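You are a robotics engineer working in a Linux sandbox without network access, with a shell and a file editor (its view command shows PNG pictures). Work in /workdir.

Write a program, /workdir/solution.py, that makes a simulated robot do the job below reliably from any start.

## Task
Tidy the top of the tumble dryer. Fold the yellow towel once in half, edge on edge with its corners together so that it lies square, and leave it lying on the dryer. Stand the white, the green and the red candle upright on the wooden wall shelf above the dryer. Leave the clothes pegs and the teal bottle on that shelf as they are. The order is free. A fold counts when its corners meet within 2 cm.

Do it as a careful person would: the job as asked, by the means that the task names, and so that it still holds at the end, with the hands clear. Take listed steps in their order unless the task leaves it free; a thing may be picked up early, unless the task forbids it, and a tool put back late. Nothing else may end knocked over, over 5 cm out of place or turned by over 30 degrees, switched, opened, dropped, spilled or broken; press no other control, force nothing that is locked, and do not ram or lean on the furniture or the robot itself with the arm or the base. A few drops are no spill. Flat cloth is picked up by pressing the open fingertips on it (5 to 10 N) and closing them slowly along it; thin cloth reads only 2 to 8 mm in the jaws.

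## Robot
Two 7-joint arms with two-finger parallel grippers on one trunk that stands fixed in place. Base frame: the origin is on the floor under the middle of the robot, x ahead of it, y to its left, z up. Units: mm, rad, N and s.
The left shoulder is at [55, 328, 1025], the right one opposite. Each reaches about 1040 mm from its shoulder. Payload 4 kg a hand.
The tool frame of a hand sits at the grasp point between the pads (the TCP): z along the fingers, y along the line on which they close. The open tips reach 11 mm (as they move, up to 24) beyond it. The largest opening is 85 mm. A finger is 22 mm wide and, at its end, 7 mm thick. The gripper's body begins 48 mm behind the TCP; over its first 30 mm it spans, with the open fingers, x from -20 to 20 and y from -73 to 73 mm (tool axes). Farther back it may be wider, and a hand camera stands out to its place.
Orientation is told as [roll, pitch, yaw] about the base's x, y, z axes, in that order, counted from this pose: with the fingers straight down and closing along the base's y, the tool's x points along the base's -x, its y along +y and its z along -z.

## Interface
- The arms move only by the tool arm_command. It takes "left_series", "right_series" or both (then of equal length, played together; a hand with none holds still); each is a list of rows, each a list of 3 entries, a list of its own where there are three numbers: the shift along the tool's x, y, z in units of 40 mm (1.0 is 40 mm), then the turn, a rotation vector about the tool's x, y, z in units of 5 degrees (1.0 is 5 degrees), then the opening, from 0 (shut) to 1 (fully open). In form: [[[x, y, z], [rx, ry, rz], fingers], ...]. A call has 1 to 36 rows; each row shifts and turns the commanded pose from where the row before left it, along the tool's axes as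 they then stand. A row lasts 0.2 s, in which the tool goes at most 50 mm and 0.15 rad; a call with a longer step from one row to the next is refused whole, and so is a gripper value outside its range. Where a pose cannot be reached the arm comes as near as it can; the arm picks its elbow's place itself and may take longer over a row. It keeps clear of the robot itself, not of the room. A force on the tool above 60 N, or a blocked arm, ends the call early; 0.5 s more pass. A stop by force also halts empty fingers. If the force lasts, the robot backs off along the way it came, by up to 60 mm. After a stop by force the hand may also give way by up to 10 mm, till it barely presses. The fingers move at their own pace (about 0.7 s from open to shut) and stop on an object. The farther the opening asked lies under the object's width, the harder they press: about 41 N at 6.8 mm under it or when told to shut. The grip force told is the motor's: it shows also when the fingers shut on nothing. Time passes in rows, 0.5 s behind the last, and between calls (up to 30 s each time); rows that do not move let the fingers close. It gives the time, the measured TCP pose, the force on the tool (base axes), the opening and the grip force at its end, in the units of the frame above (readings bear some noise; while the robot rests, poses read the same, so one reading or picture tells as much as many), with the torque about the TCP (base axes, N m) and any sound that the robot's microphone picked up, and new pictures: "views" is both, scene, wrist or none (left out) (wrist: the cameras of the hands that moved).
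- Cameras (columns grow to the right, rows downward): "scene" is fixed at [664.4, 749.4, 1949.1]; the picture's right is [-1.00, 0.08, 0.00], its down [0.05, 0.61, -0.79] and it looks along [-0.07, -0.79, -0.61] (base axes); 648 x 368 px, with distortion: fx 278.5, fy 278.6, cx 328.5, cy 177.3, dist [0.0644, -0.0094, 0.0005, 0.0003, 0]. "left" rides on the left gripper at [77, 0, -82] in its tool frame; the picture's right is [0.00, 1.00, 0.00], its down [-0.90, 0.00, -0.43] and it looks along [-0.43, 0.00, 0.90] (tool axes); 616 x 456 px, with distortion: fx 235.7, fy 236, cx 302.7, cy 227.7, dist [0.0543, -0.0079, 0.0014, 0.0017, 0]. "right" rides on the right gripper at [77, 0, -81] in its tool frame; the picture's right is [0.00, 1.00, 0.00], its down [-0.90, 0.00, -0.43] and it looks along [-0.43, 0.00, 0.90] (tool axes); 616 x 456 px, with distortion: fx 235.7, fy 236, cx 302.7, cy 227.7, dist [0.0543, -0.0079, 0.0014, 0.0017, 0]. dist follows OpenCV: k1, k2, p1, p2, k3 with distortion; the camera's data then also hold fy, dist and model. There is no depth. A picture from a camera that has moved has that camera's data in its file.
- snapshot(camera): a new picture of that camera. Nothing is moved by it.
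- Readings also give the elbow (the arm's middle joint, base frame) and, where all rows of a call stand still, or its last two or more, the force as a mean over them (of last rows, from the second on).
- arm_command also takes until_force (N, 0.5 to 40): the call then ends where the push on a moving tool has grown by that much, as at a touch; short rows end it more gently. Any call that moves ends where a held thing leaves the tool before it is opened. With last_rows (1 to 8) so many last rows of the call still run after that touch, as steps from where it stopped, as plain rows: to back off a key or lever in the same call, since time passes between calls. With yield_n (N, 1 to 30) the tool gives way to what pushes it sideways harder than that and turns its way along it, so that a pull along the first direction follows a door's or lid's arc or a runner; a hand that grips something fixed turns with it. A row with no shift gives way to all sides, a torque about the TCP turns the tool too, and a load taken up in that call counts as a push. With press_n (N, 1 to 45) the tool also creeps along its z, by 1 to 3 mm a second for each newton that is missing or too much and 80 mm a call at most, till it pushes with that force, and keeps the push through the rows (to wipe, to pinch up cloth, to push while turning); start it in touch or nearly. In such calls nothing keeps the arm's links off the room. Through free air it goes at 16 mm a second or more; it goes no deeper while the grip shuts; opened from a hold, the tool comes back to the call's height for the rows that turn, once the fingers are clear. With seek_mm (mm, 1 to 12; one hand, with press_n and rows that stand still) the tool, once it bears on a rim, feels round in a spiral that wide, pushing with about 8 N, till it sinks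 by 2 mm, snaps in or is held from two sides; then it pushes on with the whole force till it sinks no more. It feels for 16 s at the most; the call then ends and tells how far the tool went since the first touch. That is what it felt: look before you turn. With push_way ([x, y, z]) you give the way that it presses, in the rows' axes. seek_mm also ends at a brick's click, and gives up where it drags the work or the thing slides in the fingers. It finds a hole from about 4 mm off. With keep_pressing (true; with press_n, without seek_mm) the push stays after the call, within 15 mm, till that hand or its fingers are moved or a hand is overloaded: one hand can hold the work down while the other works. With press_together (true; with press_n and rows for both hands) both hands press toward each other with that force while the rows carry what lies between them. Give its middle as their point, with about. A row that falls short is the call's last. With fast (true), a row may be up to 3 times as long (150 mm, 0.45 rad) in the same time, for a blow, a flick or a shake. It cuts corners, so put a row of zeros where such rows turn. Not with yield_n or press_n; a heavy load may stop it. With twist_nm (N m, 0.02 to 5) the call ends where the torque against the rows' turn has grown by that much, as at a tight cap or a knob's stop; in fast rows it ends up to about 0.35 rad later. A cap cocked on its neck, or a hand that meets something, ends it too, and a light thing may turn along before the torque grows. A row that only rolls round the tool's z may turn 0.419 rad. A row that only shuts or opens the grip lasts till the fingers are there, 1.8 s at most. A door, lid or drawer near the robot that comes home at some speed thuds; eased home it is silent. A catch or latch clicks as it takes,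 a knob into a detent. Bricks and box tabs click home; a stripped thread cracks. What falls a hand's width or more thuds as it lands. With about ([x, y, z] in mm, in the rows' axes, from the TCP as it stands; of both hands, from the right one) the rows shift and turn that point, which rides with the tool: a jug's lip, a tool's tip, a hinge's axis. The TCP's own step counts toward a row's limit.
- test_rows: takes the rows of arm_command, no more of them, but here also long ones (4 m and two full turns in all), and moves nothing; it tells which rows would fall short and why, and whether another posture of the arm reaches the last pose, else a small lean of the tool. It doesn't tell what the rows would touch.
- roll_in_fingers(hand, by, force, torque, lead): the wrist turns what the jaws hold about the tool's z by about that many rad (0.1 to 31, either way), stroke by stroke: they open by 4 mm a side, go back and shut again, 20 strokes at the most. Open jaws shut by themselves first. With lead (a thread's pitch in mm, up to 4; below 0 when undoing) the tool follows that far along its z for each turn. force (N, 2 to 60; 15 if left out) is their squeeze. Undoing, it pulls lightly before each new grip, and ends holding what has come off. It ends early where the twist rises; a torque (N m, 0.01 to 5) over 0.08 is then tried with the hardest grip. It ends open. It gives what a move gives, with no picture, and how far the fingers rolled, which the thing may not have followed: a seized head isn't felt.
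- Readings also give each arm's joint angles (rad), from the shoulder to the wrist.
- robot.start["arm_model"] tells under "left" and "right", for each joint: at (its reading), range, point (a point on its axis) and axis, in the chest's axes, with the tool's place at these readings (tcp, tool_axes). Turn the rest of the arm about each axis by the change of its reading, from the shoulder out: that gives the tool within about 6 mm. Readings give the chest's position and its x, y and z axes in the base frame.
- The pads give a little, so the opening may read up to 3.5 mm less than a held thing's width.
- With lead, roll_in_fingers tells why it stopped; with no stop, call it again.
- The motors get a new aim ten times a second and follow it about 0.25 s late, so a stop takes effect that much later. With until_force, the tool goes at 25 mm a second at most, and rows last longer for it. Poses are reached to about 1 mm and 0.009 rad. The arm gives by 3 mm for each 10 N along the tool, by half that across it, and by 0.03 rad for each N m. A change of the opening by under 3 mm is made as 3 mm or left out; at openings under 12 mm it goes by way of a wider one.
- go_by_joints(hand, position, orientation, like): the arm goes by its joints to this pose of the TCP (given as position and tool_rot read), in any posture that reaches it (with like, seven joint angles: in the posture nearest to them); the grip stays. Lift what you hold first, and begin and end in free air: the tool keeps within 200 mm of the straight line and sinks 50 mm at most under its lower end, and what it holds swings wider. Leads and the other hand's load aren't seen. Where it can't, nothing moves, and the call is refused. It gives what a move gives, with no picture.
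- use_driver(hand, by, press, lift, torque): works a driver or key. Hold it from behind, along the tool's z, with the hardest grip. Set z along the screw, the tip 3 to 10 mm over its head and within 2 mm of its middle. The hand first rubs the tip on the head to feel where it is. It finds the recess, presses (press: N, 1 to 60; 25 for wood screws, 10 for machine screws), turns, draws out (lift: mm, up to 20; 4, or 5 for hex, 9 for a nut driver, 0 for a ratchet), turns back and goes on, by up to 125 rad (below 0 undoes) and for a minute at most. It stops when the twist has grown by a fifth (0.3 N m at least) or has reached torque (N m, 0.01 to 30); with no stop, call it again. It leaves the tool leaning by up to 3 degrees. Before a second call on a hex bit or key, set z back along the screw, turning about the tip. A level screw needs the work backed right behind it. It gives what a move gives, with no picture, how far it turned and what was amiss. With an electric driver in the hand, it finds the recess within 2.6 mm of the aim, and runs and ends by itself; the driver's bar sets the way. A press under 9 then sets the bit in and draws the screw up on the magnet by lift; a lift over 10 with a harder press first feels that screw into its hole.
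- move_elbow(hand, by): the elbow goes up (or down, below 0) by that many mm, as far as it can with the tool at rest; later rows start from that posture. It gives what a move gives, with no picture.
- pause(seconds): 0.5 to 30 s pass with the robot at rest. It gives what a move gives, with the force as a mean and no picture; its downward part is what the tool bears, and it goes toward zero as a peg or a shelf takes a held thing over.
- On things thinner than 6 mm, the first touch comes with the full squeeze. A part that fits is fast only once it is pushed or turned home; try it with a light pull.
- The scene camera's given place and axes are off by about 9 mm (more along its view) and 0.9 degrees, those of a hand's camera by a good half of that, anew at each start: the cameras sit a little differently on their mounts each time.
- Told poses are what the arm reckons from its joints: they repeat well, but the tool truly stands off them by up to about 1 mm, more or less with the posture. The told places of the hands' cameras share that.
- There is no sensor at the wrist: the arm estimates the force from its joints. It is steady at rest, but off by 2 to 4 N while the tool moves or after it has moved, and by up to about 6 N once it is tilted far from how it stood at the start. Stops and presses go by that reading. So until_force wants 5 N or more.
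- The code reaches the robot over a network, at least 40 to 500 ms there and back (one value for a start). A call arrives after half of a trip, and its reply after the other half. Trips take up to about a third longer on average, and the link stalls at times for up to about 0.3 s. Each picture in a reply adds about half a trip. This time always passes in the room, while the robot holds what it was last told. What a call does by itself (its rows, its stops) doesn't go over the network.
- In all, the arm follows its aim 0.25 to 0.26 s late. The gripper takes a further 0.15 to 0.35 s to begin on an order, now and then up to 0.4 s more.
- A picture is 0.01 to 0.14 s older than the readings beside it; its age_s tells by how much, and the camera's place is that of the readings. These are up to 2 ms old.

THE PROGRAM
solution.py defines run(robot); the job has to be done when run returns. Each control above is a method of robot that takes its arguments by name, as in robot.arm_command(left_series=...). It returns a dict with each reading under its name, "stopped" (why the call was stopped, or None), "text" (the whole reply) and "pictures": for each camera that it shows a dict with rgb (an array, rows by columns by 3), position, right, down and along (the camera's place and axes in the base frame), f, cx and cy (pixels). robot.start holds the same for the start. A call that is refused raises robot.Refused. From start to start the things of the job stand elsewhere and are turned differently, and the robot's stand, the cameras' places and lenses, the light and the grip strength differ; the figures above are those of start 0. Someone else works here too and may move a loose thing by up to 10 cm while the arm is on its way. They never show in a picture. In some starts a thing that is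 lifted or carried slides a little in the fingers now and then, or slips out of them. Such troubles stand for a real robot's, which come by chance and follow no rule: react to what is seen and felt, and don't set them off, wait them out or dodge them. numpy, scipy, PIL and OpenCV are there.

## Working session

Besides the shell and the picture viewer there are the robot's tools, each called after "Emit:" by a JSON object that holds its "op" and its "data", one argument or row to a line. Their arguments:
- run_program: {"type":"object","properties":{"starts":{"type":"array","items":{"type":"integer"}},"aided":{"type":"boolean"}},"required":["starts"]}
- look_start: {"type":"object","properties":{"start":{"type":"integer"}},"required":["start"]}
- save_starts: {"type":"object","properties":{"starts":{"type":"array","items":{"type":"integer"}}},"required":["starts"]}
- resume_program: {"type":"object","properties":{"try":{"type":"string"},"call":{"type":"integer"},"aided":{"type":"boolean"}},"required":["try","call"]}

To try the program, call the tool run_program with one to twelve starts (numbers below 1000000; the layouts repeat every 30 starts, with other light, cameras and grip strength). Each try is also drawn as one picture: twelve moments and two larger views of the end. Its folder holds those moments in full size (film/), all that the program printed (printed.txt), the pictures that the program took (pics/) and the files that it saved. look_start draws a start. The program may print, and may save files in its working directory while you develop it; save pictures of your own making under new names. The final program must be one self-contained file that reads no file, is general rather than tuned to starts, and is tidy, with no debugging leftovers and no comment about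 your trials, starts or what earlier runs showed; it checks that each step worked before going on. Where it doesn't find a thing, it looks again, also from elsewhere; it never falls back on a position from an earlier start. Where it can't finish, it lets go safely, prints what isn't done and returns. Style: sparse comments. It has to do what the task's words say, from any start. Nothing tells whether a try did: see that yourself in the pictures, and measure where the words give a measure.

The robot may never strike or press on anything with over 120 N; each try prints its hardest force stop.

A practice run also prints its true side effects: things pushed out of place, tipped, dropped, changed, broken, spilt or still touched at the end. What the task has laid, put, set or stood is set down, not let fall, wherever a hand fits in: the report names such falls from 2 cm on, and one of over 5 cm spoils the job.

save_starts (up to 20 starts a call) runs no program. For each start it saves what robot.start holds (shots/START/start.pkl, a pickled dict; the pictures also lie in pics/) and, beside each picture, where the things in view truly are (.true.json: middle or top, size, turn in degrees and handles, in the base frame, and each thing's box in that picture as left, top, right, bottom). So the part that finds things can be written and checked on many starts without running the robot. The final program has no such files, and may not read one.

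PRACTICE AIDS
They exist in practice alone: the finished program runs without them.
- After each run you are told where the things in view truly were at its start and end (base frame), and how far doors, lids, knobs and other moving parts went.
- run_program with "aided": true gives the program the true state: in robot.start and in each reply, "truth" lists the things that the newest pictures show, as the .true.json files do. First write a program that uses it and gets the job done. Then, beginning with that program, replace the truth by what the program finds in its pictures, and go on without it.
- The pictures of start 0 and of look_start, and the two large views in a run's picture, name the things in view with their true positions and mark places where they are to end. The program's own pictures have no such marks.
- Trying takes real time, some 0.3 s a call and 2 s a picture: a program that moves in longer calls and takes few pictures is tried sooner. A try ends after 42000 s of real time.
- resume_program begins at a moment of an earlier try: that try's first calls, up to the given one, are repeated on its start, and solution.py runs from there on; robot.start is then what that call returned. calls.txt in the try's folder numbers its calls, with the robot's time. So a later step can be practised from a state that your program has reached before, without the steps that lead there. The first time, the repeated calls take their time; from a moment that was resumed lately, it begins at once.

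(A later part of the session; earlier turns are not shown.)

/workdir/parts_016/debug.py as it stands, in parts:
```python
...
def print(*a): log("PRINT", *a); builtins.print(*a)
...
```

Emit:
{"op": "run_program", "data": {
  "starts": [142,143,144,145,146,147,148,149,150,151,152,153]
}}

```text
start 142: the program ran to its end; ended at 268 s after 117 calls; force stops 0; side effects: none; picture: runs/017_start142/film.png
truly, at the start (base frame, mm): face towel middle [550.0, -171.0, 853.0], its own corners [[376.0, 9.0, 853.0], [374.0, -335.0, 853.0], [715.0, -343.0, 853.0], [717.0, 0.0, 853.0]], 100% lying open; tumble dryer top top [585.0, -170.0, 850.0], turned -90.0 degrees; pillar candle middle [782.0, 27.0, 894.0], turned -75.0 degrees; laundry shelf top [800.0, -390.0, 1450.0], turned -90.0 degrees; pillar candle middle [781.0, -170.0, 894.0], turned -2.0 degrees; pillar candle middle [825.0, -293.0, 894.0], turned -161.0 degrees; tumble dryer start button middle [294.0, -425.0, 760.0], slid to -0.0 (shut 0.0, open 2.0); tumble dryer program dial middle [286.0, -165.0, 776.0], turned to -0.0 degrees (shut 0.0, open 315.0)
truly, at the end (base frame, mm): face towel middle [527.0, -169.0, 856.0], its own corners [[611.0, 6.0, 853.0], [596.0, -337.0, 853.0], [602.0, -341.0, 859.0], [606.0, 2.0, 859.0]], 54% lying open; tumble dryer top top [585.0, -170.0, 850.0], turned -90.0 degrees; pillar candle middle [754.0, -346.0, 1494.0], turned -102.0 degrees; laundry shelf top [800.0, -390.0, 1450.0], turned -90.0 degrees; pillar candle middle [757.0, -585.0, 1494.0], turned -30.0 degrees; pillar candle middle [752.0, -715.0, 1494.0], turned 162.0 degrees; tumble dryer program dial middle [286.0, -165.0, 776.0], turned to -0.0 degrees (shut 0.0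, open 315.0); tumble dryer water tank middle [368.0, 18.0, 768.0], slid to 0.0 (shut 0.0, open 200.0)
truly, parts that move: tumble dryer start button slides from 0 (shut) to 2 (open) mm: -0 at the start, -0 to -0 on the way, -0 at the end; tumble dryer program dial turns from 0 (shut) to 315 (open) degrees: -0 at the start, -0 to -0 on the way, -0 at the end; tumble dryer water tank slides from 0 (shut) to 200 (open) mm: 0 at the start, 0 to 0 on the way, 0 at the end
Done.

start 143: the program ran to its end; ended at 263 s after 117 calls; force stops 0; side effects: none; picture: runs/017_start143/film.png
truly, at the start (base frame, mm): face towel middle [550.0, -71.0, 853.0], its own corners [[376.0, 109.0, 853.0], [374.0, -235.0, 853.0], [715.0, -243.0, 853.0], [717.0, 100.0, 853.0]], 100% lying open; tumble dryer top top [585.0, -70.0, 850.0], turned -90.0 degrees; pillar candle middle [712.0, 145.0, 894.0], turned 95.0 degrees; laundry shelf top [800.0, -290.0, 1450.0], turned -90.0 degrees; pillar candle middle [827.0, -314.0, 894.0], turned 0.0 degrees; pillar candle middle [794.0, 25.0, 894.0], turned -80.0 degrees; tumble dryer start button middle [294.0, -325.0, 760.0], slid to -0.0 (shut 0.0, open 2.0); tumble dryer water tank middle [368.0, 118.0, 768.0], slid to 0.0 (shut 0.0, open 200.0)
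truly, at the end (base frame, mm): face towel middle [525.0, -70.0, 856.0], its own corners [[610.0, 105.0, 853.0], [598.0, -237.0, 853.0], [597.0, -243.0, 859.0], [604.0, 100.0, 859.0]], 53% lying open; tumble dryer top top [585.0, -70.0, 850.0], turned -90.0 degrees; pillar candle middle [755.0, -250.0, 1494.0], turned 68.0 degrees; laundry shelf top [800.0, -290.0, 1450.0], turned -90.0 degrees; pillar candle middle [755.0, -568.0, 1494.0], turned -28.0 degrees; pillar candle middle [756.0, -352.0, 1494.0], turned -103.0 degrees; tumble dryer program dial middle [286.0, -65.0, 776.0], turned to -0.0 degrees (shut 0.0, open 315.0); tumble dryer water tank middle [368.0, 118.0, 768.0], slid to 0.0 (shut 0.0, open 200.0)
truly, parts that move: tumble dryer start button slides from 0 (shut) to 2 (open) mm: -0 at the start, -0 to -0 on the way, -0 at the end; tumble dryer water tank slides from 0 (shut) to 200 (open) mm: 0 at the start, 0 to 0 on the way, 0 at the end; tumble dryer program dial turns from 0 (shut) to 315 (open) degrees: -0 at the start, -0 to -0 on the way, -0 at the end
Done.

start 144: the program ran to its end; ended at 272 s after 117 calls; force stops 0; side effects: none; picture: runs/017_start144/film.png
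truly, at the start (base frame, mm): face towel middle [550.0, -171.0, 853.0], its own corners [[376.0, 9.0, 853.0], [374.0, -335.0, 853.0], [715.0, -343.0, 853.0], [717.0, 0.0, 853.0]], 100% lying open; tumble dryer top top [585.0, -170.0, 850.0], turned -90.0 degrees; pillar candle middle [828.0, -29.0, 894.0], turned 153.0 degrees; laundry shelf top [800.0, -390.0, 1450.0], turned -90.0 degrees; pillar candle middle [707.0, -402.0, 894.0], turned -12.0 degrees; pillar candle middle [800.0, -444.0, 894.0], turned 21.0 degrees; tumble dryer power button middle [294.0, -320.0, 760.0], slid to -0.0 (shut 0.0, open 2.0); tumble dryer start button middle [294.0, -425.0, 760.0], slid to -0.0 (shut 0.0, open 2.0); tumble dryer program dial middle [286.0, -165.0, 776.0], turned to -0.0 degrees (shut 0.0, open 315.0)
truly, at the end (base frame, mm): face towel middle [528.0, -170.0, 856.0], its own corners [[608.0, 7.0, 853.0], [599.0, -335.0, 853.0], [599.0, -345.0, 859.0], [613.0, -3.0, 858.0]], 54% lying open; tumble dryer top top [585.0, -170.0, 850.0], turned -90.0 degrees; pillar candle middle [758.0, -574.0, 1494.0], turned 114.0 degrees; pillar candle middle [757.0, -346.0, 1494.0], turned -8.0 degrees; pillar candle middle [757.0, -454.0, 1494.0], turned 17.0 degrees; tumble dryer program dial middle [286.0, -165.0, 776.0], turned to -0.0 degrees (shut 0.0, open 315.0); tumble dryer water tank middle [368.0, 18.0, 768.0], slid to 0.0 (shut 0.0, open 200.0)
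truly, parts that move: tumble dryer power button slides from 0 (shut) to 2 (open) mm: -0 at the start, -0 to -0 on the way, -0 at the end; tumble dryer start button slides from 0 (shut) to 2 (open) mm: -0 at the start, -0 to -0 on the way, -0 at the end; tumble dryer program dial turns from 0 (shut) to 315 (open) degrees: -0 at the start, -0 to -0 on the way, -0 at the end; tumble dryer water tank slides from 0 (shut) to 200 (open) mm: 0 at the start, 0 to 0 on the way, 0 at the end
Done.

start 145: the program ran to its end; ended at 265 s after 117 calls; force stops 0; side effects: none; picture: runs/017_start145/film.png
truly, at the start (base frame, mm): face towel middle [550.0, -121.0, 853.0], its own corners [[376.0, 59.0, 853.0], [374.0, -285.0, 853.0], [715.0, -293.0, 853.0], [717.0, 50.0, 853.0]], 100% lying open; tumble dryer top top [585.0, -120.0, 850.0], turned -90.0 degrees; pillar candle middle [787.0, 58.0, 894.0], turned 17.0 degrees; laundry shelf top [800.0, -340.0, 1450.0], turned -90.0 degrees; pillar candle middle [838.0, -138.0, 894.0], turned 12.0 degrees; pillar candle middle [775.0, -34.0, 894.0], turned 166.0 degrees; tumble dryer start button middle [294.0, -375.0, 760.0], slid to -0.0 (shut 0.0, open 2.0); tumble dryer power button middle [294.0, -270.0, 760.0], slid to -0.0 (shut 0.0, open 2.0); tumble dryer program dial middle [286.0, -115.0, 776.0], turned to -0.0 degrees (shut 0.0, open 315.0); tumble dryer water tank middle [368.0, 68.0, 768.0], slid to 0.0 (shut 0.0, open 200.0)
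truly, at the end (base frame, mm): face towel middle [528.0, -121.0, 856.0], its own corners [[612.0, 56.0, 853.0], [603.0, -286.0, 853.0], [600.0, -293.0, 859.0], [605.0, 49.0, 859.0]], 54% lying open; tumble dryer top top [585.0, -120.0, 850.0], turned -90.0 degrees; pillar candle middle [758.0, -694.0, 1494.0], turned -38.0 degrees; laundry shelf top [800.0, -340.0, 1450.0], turned -90.0 degrees; pillar candle middle [757.0, -299.0, 1494.0], turned -6.0 degrees; pillar candle middle [756.0, -562.0, 1494.0], turned 99.0 degrees; tumble dryer program dial middle [286.0, -115.0, 776.0], turned to -0.0 degrees (shut 0.0, open 315.0); tumble dryer water tank middle [368.0, 68.0, 768.0], slid to 0.0 (shut 0.0, open 200.0)
truly, parts that move: tumble dryer start button slides from 0 (shut) to 2 (open) mm: -0 at the start, -0 to -0 on the way, -0 at the end; tumble dryer power button slides from 0 (shut) to 2 (open) mm: -0 at the start, -0 to -0 on the way, -0 at the end; tumble dryer program dial turns from 0 (shut) to 315 (open) degrees: -0 at the start, -0 to -0 on the way, -0 at the end; tumble dryer water tank slides from 0 (shut) to 200 (open) mm: 0 at the start, 0 to 0 on the way, 0 at the end
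Done.

start 146: the program ran to its end; ended at 294 s after 117 calls; force stops 0; side effects: none; picture: runs/017_start146/film.png
truly, at the start (base frame, mm): face towel middle [550.0, -121.0, 853.0], its own corners [[376.0, 59.0, 853.0], [374.0, -285.0, 853.0], [715.0, -293.0, 853.0], [717.0, 50.0, 853.0]], 100% lying open; tumble dryer top top [585.0, -120.0, 850.0], turned -90.0 degrees; pillar candle middle [772.0, 138.0, 894.0], turned 175.0 degrees; laundry shelf top [800.0, -340.0, 1450.0], turned -90.0 degrees; pillar candle middle [626.0, -366.0, 894.0], turned 26.0 degrees; pillar candle middle [798.0, -147.0, 894.0], turned 2.0 degrees; tumble dryer start button middle [294.0, -375.0, 760.0], slid to -0.0 (shut 0.0, open 2.0); tumble dryer power button middle [294.0, -270.0, 760.0], slid to -0.0 (shut 0.0, open 2.0); tumble dryer program dial middle [286.0, -115.0, 776.0], turned to -0.0 degrees (shut 0.0, open 315.0); tumble dryer water tank middle [368.0, 68.0, 768.0], slid to 0.0 (shut 0.0, open 200.0)
truly, at the end (base frame, mm): face towel middle [528.0, -122.0, 856.0], its own corners [[612.0, 54.0, 853.0], [602.0, -288.0, 853.0], [599.0, -295.0, 859.0], [606.0, 48.0, 859.0]], 55% lying open; tumble dryer top top [585.0, -120.0, 850.0], turned -90.0 degrees; pillar candle middle [804.0, -488.0, 1494.0], turned 109.0 degrees; pillar candle middle [755.0, -406.0, 1494.0], turned -1.0 degrees; pillar candle middle [755.0, -298.0, 1494.0], turned -9.0 degrees; tumble dryer program dial middle [286.0, -115.0, 776.0], turned to -0.0 degrees (shut 0.0, open 315.0); tumble dryer water tank middle [368.0, 68.0, 768.0], slid to 0.0 (shut 0.0, open 200.0)
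truly, parts that move: tumble dryer start button slides from 0 (shut) to 2 (open) mm: -0 at the start, -0 to -0 on the way, -0 at the end; tumble dryer power button slides from 0 (shut) to 2 (open) mm: -0 at the start, -0 to -0 on the way, -0 at the end; tumble dryer program dial turns from 0 (shut) to 315 (open) degrees: -0 at the start, -0 to -0 on the way, -0 at the end; tumble dryer water tank slides from 0 (shut) to 200 (open) mm: 0 at the start, 0 to 0 on the way, 0 at the end
Done.

start 147: the program ran to its end; ended at 387 s after 149 calls; force stops 0; side effects: none; picture: runs/017_start147/film.png
truly, at the start (base frame, mm): face towel middle [550.0, -121.0, 853.0], its own corners [[376.0, 59.0, 853.0], [374.0, -285.0, 853.0], [715.0, -293.0, 853.0], [717.0, 50.0, 853.0]], 100% lying open; tumble dryer top top [585.0, -120.0, 850.0], turned -90.0 degrees; pillar candle middle [750.0, 125.0, 894.0], turned -141.0 degrees; laundry shelf top [800.0, -340.0, 1450.0], turned -90.0 degrees; pillar candle middle [640.0, -344.0, 894.0], turned -135.0 degrees; pillar candle middle [829.0, -329.0, 894.0], turned -71.0 degrees; tumble dryer start button middle [294.0, -375.0, 760.0], slid to -0.0 (shut 0.0, open 2.0); tumble dryer power button middle [294.0, -270.0, 760.0], slid to -0.0 (shut 0.0, open 2.0); tumble dryer program dial middle [286.0, -115.0, 776.0], turned to -0.0 degrees (shut 0.0, open 315.0); tumble dryer water tank middle [368.0, 68.0, 768.0], slid to 0.0 (shut 0.0, open 200.0)
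truly, at the end (base frame, mm): face towel middle [526.0, -120.0, 856.0], its own corners [[609.0, 56.0, 853.0], [603.0, -287.0, 853.0], [600.0, -293.0, 859.0], [602.0, 51.0, 859.0]], 53% lying open; tumble dryer top top [585.0, -120.0, 850.0], turned -90.0 degrees; pillar candle middle [753.0, -407.0, 1494.0], turned -175.0 degrees; laundry shelf top [800.0, -340.0, 1450.0], turned -90.0 degrees; pillar candle middle [753.0, -299.0, 1494.0], turned -152.0 degrees; pillar candle middle [756.0, -527.0, 1494.0], turned -80.0 degrees; tumble dryer program dial middle [286.0, -115.0, 776.0], turned to -0.0 degrees (shut 0.0, open 315.0); tumble dryer water tank middle [368.0, 68.0, 768.0], slid to 0.0 (shut 0.0, open 200.0)
truly, parts that move: tumble dryer start button slides from 0 (shut) to 2 (open) mm: -0 at the start, -0 to -0 on the way, -0 at the end; tumble dryer power button slides from 0 (shut) to 2 (open) mm: -0 at the start, -0 to -0 on the way, -0 at the end; tumble dryer program dial turns from 0 (shut) to 315 (open) degrees: -0 at the start, -0 to -0 on the way, -0 at the end; tumble dryer water tank slides from 0 (shut) to 200 (open) mm: 0 at the start, 0 to 0 on the way, 0 at the end
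The white candle: stopped in row 6 (right hand): the held thing left the tool; the commanded pose is now the measured one
The red candle: stopped in row 6 (right hand): the held thing left the tool; the commanded pose is now the measured one
Done.

start 148: the program ran to its end; ended at 275 s after 117 calls; force stops 0; side effects: none; picture: runs/017_start148/film.png
truly, at the start (base frame, mm): face towel middle [550.0, -121.0, 853.0], its own corners [[376.0, 59.0, 853.0], [374.0, -285.0, 853.0], [715.0, -293.0, 853.0], [717.0, 50.0, 853.0]], 100% lying open; tumble dryer top top [585.0, -120.0, 850.0], turned -90.0 degrees; pillar candle middle [813.0, -105.0, 894.0], turned 46.0 degrees; laundry shelf top [800.0, -340.0, 1450.0], turned -90.0 degrees; pillar candle middle [751.0, -339.0, 894.0], turned -4.0 degrees; pillar candle middle [821.0, 13.0, 894.0], turned 113.0 degrees; tumble dryer start button middle [294.0, -375.0, 760.0], slid to -0.0 (shut 0.0, open 2.0); tumble dryer power button middle [294.0, -270.0, 760.0], slid to -0.0 (shut 0.0, open 2.0); tumble dryer program dial middle [286.0, -115.0, 776.0], turned to -0.0 degrees (shut 0.0, open 315.0); tumble dryer water tank middle [368.0, 68.0, 768.0], slid to 0.0 (shut 0.0, open 200.0)
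truly, at the end (base frame, mm): face towel middle [528.0, -121.0, 856.0], its own corners [[611.0, 56.0, 853.0], [601.0, -286.0, 853.0], [601.0, -293.0, 859.0], [608.0, 49.0, 859.0]], 53% lying open; tumble dryer top top [585.0, -120.0, 850.0], turned -90.0 degrees; pillar candle middle [751.0, -298.0, 1494.0], turned 32.0 degrees; laundry shelf top [800.0, -340.0, 1450.0], turned -90.0 degrees; pillar candle middle [803.0, -494.0, 1494.0], turned -36.0 degrees; pillar candle middle [753.0, -400.0, 1494.0], turned 93.0 degrees; tumble dryer program dial middle [286.0, -115.0, 776.0], turned to -0.0 degrees (shut 0.0, open 315.0); tumble dryer water tank middle [368.0, 68.0, 768.0], slid to 0.0 (shut 0.0, open 200.0)
truly, parts that move: tumble dryer start button slides from 0 (shut) to 2 (open) mm: -0 at the start, -0 to -0 on the way, -0 at the end; tumble dryer power button slides from 0 (shut) to 2 (open) mm: -0 at the start, -0 to -0 on the way, -0 at the end; tumble dryer program dial turns from 0 (shut) to 315 (open) degrees: -0 at the start, -0 to -0 on the way, -0 at the end; tumble dryer water tank slides from 0 (shut) to 200 (open) mm: 0 at the start, 0 to 0 on the way, 0 at the end
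Done.

start 149: the program ran to its end; ended at 313 s after 133 calls; force stops 0; side effects: none; picture: runs/017_start149/film.png
truly, at the start (base frame, mm): face towel middle [550.0, -121.0, 853.0], its own corners [[376.0, 59.0, 853.0], [374.0, -285.0, 853.0], [715.0, -293.0, 853.0], [717.0, 50.0, 853.0]], 100% lying open; tumble dryer top top [585.0, -120.0, 850.0], turned -90.0 degrees; pillar candle middle [826.0, 129.0, 894.0], turned 156.0 degrees; laundry shelf top [800.0, -340.0, 1450.0], turned -90.0 degrees; pillar candle middle [680.0, -344.0, 894.0], turned -29.0 degrees; pillar candle middle [778.0, -99.0, 894.0], turned -50.0 degrees; tumble dryer start button middle [294.0, -375.0, 760.0], slid to -0.0 (shut 0.0, open 2.0); tumble dryer power button middle [294.0, -270.0, 760.0], slid to -0.0 (shut 0.0, open 2.0); tumble dryer program dial middle [286.0, -115.0, 776.0], turned to -0.0 degrees (shut 0.0, open 315.0); tumble dryer water tank middle [368.0, 68.0, 768.0], slid to 0.0 (shut 0.0, open 200.0)
truly, at the end (base frame, mm): face towel middle [526.0, -119.0, 856.0], its own corners [[607.0, 58.0, 853.0], [601.0, -286.0, 853.0], [603.0, -291.0, 859.0], [603.0, 53.0, 859.0]], 54% lying open; tumble dryer top top [585.0, -120.0, 850.0], turned -90.0 degrees; pillar candle middle [753.0, -296.0, 1494.0], turned 122.0 degrees; laundry shelf top [800.0, -340.0, 1450.0], turned -90.0 degrees; pillar candle middle [755.0, -404.0, 1494.0], turned -47.0 degrees; pillar candle middle [756.0, -517.0, 1494.0], turned -82.0 degrees; tumble dryer program dial middle [286.0, -115.0, 776.0], turned to -0.0 degrees (shut 0.0, open 315.0); tumble dryer water tank middle [368.0, 68.0, 768.0], slid to 0.0 (shut 0.0, open 200.0)
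truly, parts that move: tumble dryer start button slides from 0 (shut) to 2 (open) mm: -0 at the start, -0 to -0 on the way, -0 at the end; tumble dryer power button slides from 0 (shut) to 2 (open) mm: -0 at the start, -0 to -0 on the way, -0 at the end; tumble dryer program dial turns from 0 (shut) to 315 (open) degrees: -0 at the start, -0 to -0 on the way, -0 at the end; tumble dryer water tank slides from 0 (shut) to 200 (open) mm: 0 at the start, 0 to 0 on the way, 0 at the end
The red candle: stopped in row 6 (right hand): the held thing left the tool; the commanded pose is now the measured one
Done.

start 150: the program ran to its end; ended at 275 s after 117 calls; force stops 0; side effects: none; picture: runs/017_start150/film.png
truly, at the start (base frame, mm): face towel middle [550.0, -71.0, 853.0], its own corners [[376.0, 109.0, 853.0], [374.0, -235.0, 853.0], [715.0, -243.0, 853.0], [717.0, 100.0, 853.0]], 100% lying open; tumble dryer top top [585.0, -70.0, 850.0], turned -90.0 degrees; pillar candle middle [662.0, 170.0, 894.0], turned 3.0 degrees; laundry shelf top [800.0, -290.0, 1450.0], turned -90.0 degrees; pillar candle middle [745.0, -310.0, 894.0], turned 77.0 degrees; pillar candle middle [780.0, -23.0, 894.0], turned -134.0 degrees; tumble dryer start button middle [294.0, -325.0, 760.0], slid to -0.0 (shut 0.0, open 2.0); tumble dryer power button middle [294.0, -220.0, 760.0], slid to -0.0 (shut 0.0, open 2.0); tumble dryer water tank middle [368.0, 118.0, 768.0], slid to 0.0 (shut 0.0, open 200.0)
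truly, at the end (base frame, mm): face towel middle [528.0, -69.0, 856.0], its own corners [[607.0, 109.0, 853.0], [603.0, -234.0, 853.0], [607.0, -240.0, 859.0], [605.0, 103.0, 859.0]], 53% lying open; tumble dryer top top [585.0, -70.0, 850.0], turned -90.0 degrees; pillar candle middle [755.0, -248.0, 1494.0], turned -22.0 degrees; pillar candle middle [755.0, -351.0, 1494.0], turned 78.0 degrees; pillar candle middle [758.0, -465.0, 1494.0], turned -164.0 degrees; tumble dryer program dial middle [286.0, -65.0, 776.0], turned to -0.0 degrees (shut 0.0, open 315.0); tumble dryer water tank middle [368.0, 118.0, 768.0], slid to 0.0 (shut 0.0, open 200.0)
truly, parts that move: tumble dryer start button slides from 0 (shut) to 2 (open) mm: -0 at the start, -0 to -0 on the way, -0 at the end; tumble dryer power button slides from 0 (shut) to 2 (open) mm: -0 at the start, -0 to -0 on the way, -0 at the end; tumble dryer water tank slides from 0 (shut) to 200 (open) mm: 0 at the start, 0 to 0 on the way, 0 at the end; tumble dryer program dial turns from 0 (shut) to 315 (open) degrees: -0 at the start, -0 to -0 on the way, -0 at the end
Done.

start 151: the program ran to its end; ended at 290 s after 117 calls; force stops 0; side effects: none; picture: runs/017_start151/film.png
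truly, at the start (base frame, mm): face towel middle [600.0, -271.0, 853.0], its own corners [[426.0, -91.0, 853.0], [424.0, -435.0, 853.0], [765.0, -443.0, 853.0], [767.0, -100.0, 853.0]], 100% lying open; tumble dryer top top [635.0, -270.0, 850.0], turned -90.0 degrees; pillar candle middle [849.0, -69.0, 894.0], turned 167.0 degrees; laundry shelf top [850.0, -490.0, 1450.0], turned -90.0 degrees; pillar candle middle [809.0, -507.0, 894.0], turned -167.0 degrees; pillar candle middle [816.0, -261.0, 894.0], turned 154.0 degrees; tumble dryer program dial middle [336.0, -265.0, 776.0], turned to -0.0 degrees (shut 0.0, open 315.0); tumble dryer power button middle [344.0, -420.0, 760.0], slid to -0.0 (shut 0.0, open 2.0); tumble dryer start button middle [344.0, -525.0, 760.0], slid to -0.0 (shut 0.0, open 2.0); tumble dryer water tank middle [418.0, -82.0, 768.0], slid to 0.0 (shut 0.0, open 200.0)
truly, at the end (base frame, mm): face towel middle [577.0, -270.0, 856.0], its own corners [[656.0, -91.0, 853.0], [653.0, -433.0, 853.0], [650.0, -442.0, 859.0], [657.0, -100.0, 859.0]], 54% lying open; tumble dryer top top [635.0, -270.0, 850.0], turned -90.0 degrees; pillar candle middle [804.0, -447.0, 1494.0], turned 123.0 degrees; pillar candle middle [796.0, -634.0, 1494.0], turned -176.0 degrees; pillar candle middle [828.0, -535.0, 1494.0], turned 137.0 degrees; tumble dryer program dial middle [336.0, -265.0, 776.0], turned to -0.0 degrees (shut 0.0, open 315.0); tumble dryer water tank middle [418.0, -82.0, 768.0], slid to 0.0 (shut 0.0, open 200.0)
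truly, parts that move: tumble dryer program dial turns from 0 (shut) to 315 (open) degrees: -0 at the start, -0 to -0 on the way, -0 at the end; tumble dryer power button slides from 0 (shut) to 2 (open) mm: -0 at the start, -0 to -0 on the way, -0 at the end; tumble dryer start button slides from 0 (shut) to 2 (open) mm: -0 at the start, -0 to -0 on the way, -0 at the end; tumble dryer water tank slides from 0 (shut) to 200 (open) mm: 0 at the start, 0 to 0 on the way, 0 at the end
Done.

start 152: the program ran to its end; ended at 272 s after 117 calls; force stops 0; side effects: none; picture: runs/017_start152/film.png
truly, at the start (base frame, mm): face towel middle [550.0, -71.0, 853.0], its own corners [[376.0, 109.0, 853.0], [374.0, -235.0, 853.0], [715.0, -243.0, 853.0], [717.0, 100.0, 853.0]], 100% lying open; tumble dryer top top [585.0, -70.0, 850.0], turned -90.0 degrees; pillar candle middle [810.0, 165.0, 894.0], turned -126.0 degrees; laundry shelf top [800.0, -290.0, 1450.0], turned -90.0 degrees; pillar candle middle [819.0, -275.0, 894.0], turned 24.0 degrees; pillar candle middle [769.0, -59.0, 894.0], turned 117.0 degrees; tumble dryer start button middle [294.0, -325.0, 760.0], slid to -0.0 (shut 0.0, open 2.0); tumble dryer power button middle [294.0, -220.0, 760.0], slid to -0.0 (shut 0.0, open 2.0); tumble dryer water tank middle [368.0, 118.0, 768.0], slid to 0.0 (shut 0.0, open 200.0)
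truly, at the end (base frame, mm): face towel middle [526.0, -71.0, 856.0], its own corners [[607.0, 107.0, 853.0], [599.0, -235.0, 853.0], [599.0, -244.0, 859.0], [606.0, 99.0, 859.0]], 55% lying open; tumble dryer top top [585.0, -70.0, 850.0], turned -90.0 degrees; pillar candle middle [752.0, -353.0, 1494.0], turned -161.0 degrees; pillar candle middle [754.0, -598.0, 1494.0], turned -1.0 degrees; pillar candle middle [753.0, -250.0, 1494.0], turned 102.0 degrees; tumble dryer program dial middle [286.0, -65.0, 776.0], turned to -0.0 degrees (shut 0.0, open 315.0); tumble dryer water tank middle [368.0, 118.0, 768.0], slid to 0.0 (shut 0.0, open 200.0)
truly, parts that move: tumble dryer start button slides from 0 (shut) to 2 (open) mm: -0 at the start, -0 to -0 on the way, -0 at the end; tumble dryer power button slides from 0 (shut) to 2 (open) mm: -0 at the start, -0 to -0 on the way, -0 at the end; tumble dryer water tank slides from 0 (shut) to 200 (open) mm: 0 at the start, 0 to 0 on the way, 0 at the end; tumble dryer program dial turns from 0 (shut) to 315 (open) degrees: -0 at the start, -0 to -0 on the way, -0 at the end
Done.

start 153: the program ran to its end; ended at 283 s after 117 calls; force stops 0; side effects: none; picture: runs/017_start153/film.png
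truly, at the start (base frame, mm): face towel middle [600.0, -171.0, 853.0], its own corners [[426.0, 9.0, 853.0], [424.0, -335.0, 853.0], [765.0, -343.0, 853.0], [767.0, 0.0, 853.0]], 100% lying open; tumble dryer top top [635.0, -170.0, 850.0], turned -90.0 degrees; pillar candle middle [851.0, -99.0, 894.0], turned -142.0 degrees; laundry shelf top [850.0, -390.0, 1450.0], turned -90.0 degrees; pillar candle middle [814.0, -429.0, 894.0], turned 88.0 degrees; pillar candle middle [841.0, -293.0, 894.0], turned 110.0 degrees; tumble dryer power button middle [344.0, -320.0, 760.0], slid to -0.0 (shut 0.0, open 2.0); tumble dryer start button middle [344.0, -425.0, 760.0], slid to -0.0 (shut 0.0, open 2.0); tumble dryer program dial middle [336.0, -165.0, 776.0], turned to -0.0 degrees (shut 0.0, open 315.0)
truly, at the end (base frame, mm): face towel middle [575.0, -169.0, 856.0], its own corners [[655.0, 8.0, 853.0], [648.0, -335.0, 853.0], [654.0, -339.0, 859.0], [650.0, 4.0, 859.0]], 53% lying open; tumble dryer top top [635.0, -170.0, 850.0], turned -90.0 degrees; pillar candle middle [807.0, -580.0, 1494.0], turned -173.0 degrees; laundry shelf top [850.0, -390.0, 1450.0], turned -90.0 degrees; pillar candle middle [806.0, -346.0, 1494.0], turned 97.0 degrees; pillar candle middle [807.0, -459.0, 1494.0], turned 97.0 degrees; tumble dryer program dial middle [336.0, -165.0, 776.0], turned to -0.0 degrees (shut 0.0, open 315.0); tumble dryer water tank middle [418.0, 18.0, 768.0], slid to 0.0 (shut 0.0, open 200.0)
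truly, parts that move: tumble dryer power button slides from 0 (shut) to 2 (open) mm: -0 at the start, -0 to -0 on the way, -0 at the end; tumble dryer start button slides from 0 (shut) to 2 (open) mm: -0 at the start, -0 to -0 on the way, -0 at the end; tumble dryer program dial turns from 0 (shut) to 315 (open) degrees: -0 at the start, -0 to -0 on the way, -0 at the end; tumble dryer water tank slides from 0 (shut) to 200 (open) mm: 0 at the start, 0 to 0 on the way, 0 at the end
Done.
```

```bash
cd /workdir && md5sum solution.py && python - <<'E'
import numpy as np
C={142:[[611,6,853],[596,-337,853],[602,-341,859],[606,2,859]],
143:[[610,105,853],[598,-237,853],[597,-243,859],[604,100,859]],
144:[[608,7,853],[599,-335,853],[599,-345,859],[613,-3,858]],
145:[[612,56,853],[603,-286,853],[600,-293,859],[605,49,859]],
146:[[612,54,853],[602,-288,853],[599,-295,859],[606,48,859]],
147:[[609,56,853],[603,-287,853],[600,-293,859],[602,51,859]],
148:[[611,56,853],[601,-286,853],[601,-293,859],[608,49,859]],
149:[[607,58,853],[601,-286,853],[603,-291,859],[603,53,859]],
150:[[607,109,853],[603,-234,853],[607,-240,859],[605,103,859]],
151:[[656,-91,853],[653,-433,853],[650,-442,859],[657,-100,859]],
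152:[[607,107,853],[599,-235,853],[599,-244,859],[606,99,859]],
153:[[655,8,853],[648,-335,853],[654,-339,859],[650,4,859]]}
for k,c in C.items():
    c=np.array(c,float); print(k, round(np.linalg.norm(c[0]-c[3]),1), round(np.linalg.norm(c[1]-c[2]),1))
E
grep -n '#' solution.py; grep -n -E '^(import|from) ' solution.py
```

```text
1e26f348d82852ac776e8cbaa4487b15  solution.py
142 8.8 9.4
143 9.8 8.5
144 12.2 11.7
145 11.6 9.7
146 10.4 9.7
147 10.5 9.0
148 9.7 9.2
149 8.8 8.1
150 8.7 9.4
151 10.9 11.2
152 10.0 10.8
153 8.8 9.4
13:NEAREST, FARTHEST = 255.0, 722.0  # wrist from shoulder
14:DRYER_HEIGHT = 850.0  # the standard one; refined from the pictures
20:RELEASE, SPAN = 70.0, 58.0  # openings: clear of a candle, and before a pinch
21:SHUT_TIP = 24.0  # shut fingertips beyond the TCP
22:CLOTH, BOARD = 4.0, 22.0  # thickness
610:        self.taken = []  # places on the shelf
613:        self.hold = None  # the dip at which the held candle lies level, and 1 if its wick is on the camera's side
616:    # Looking
696:    # Ways of the right hand
723:    # Candles
896:    # Towel
2:from itertools import product
4:import cv2
5:import numpy as np
6:from scipy.optimize import least_squares
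7:from scipy.spatial.transform import Rotation
```

View /workdir/runs/017_start147/film.png

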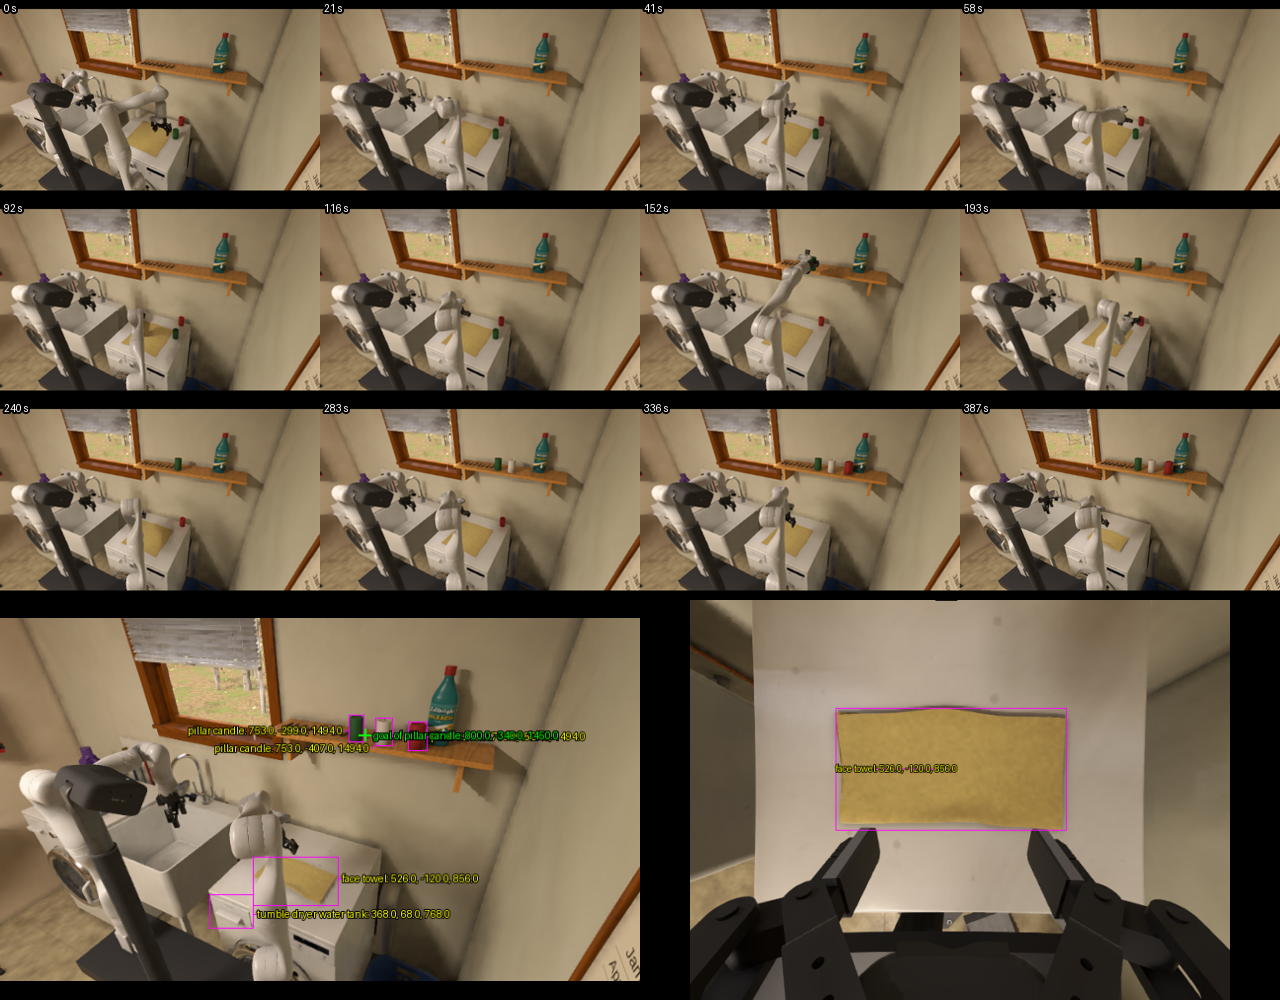

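View /workdir/runs/017_start149/film.png

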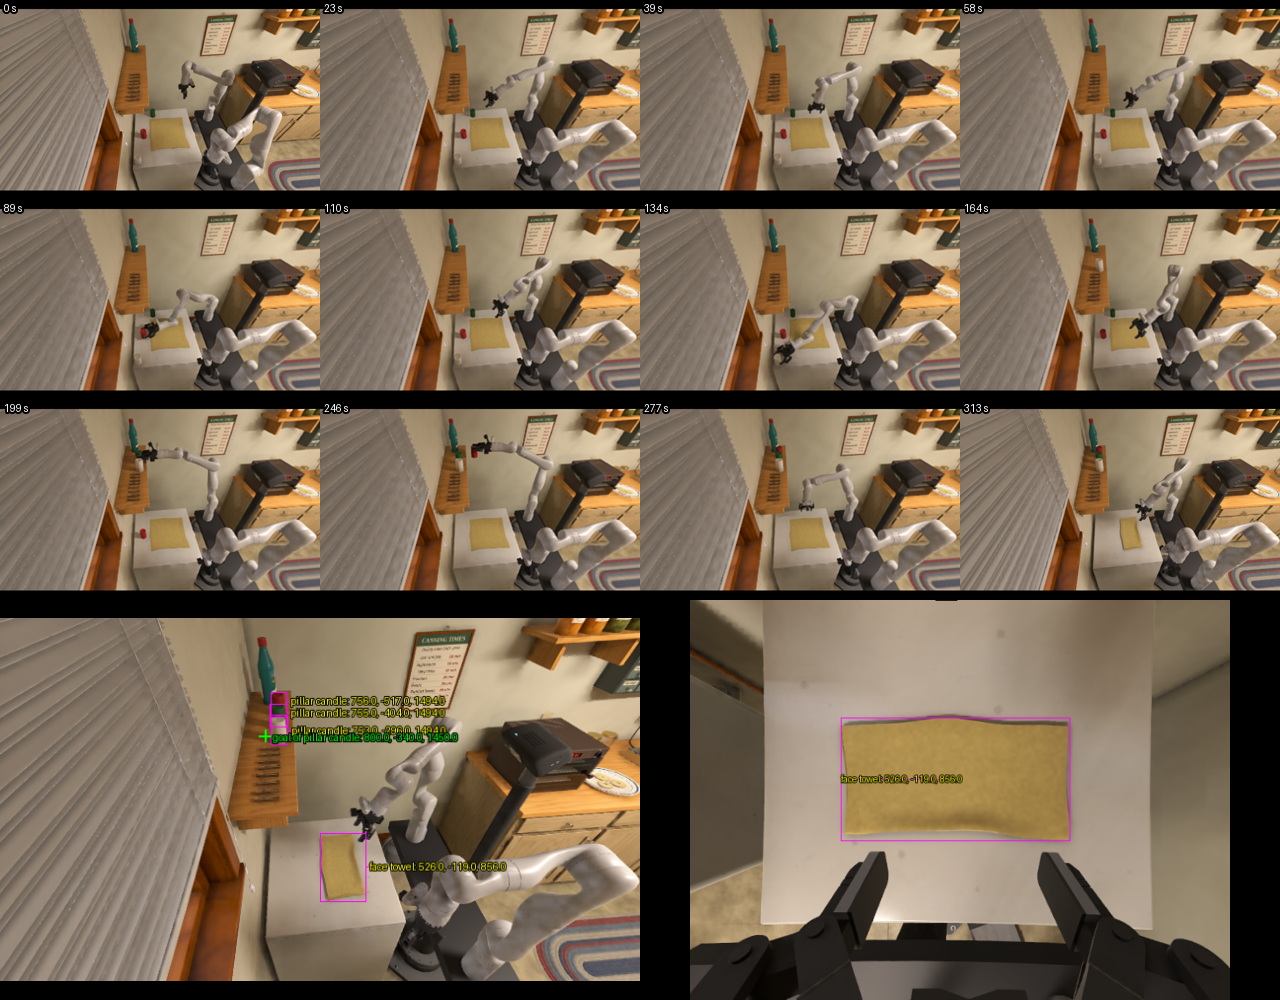

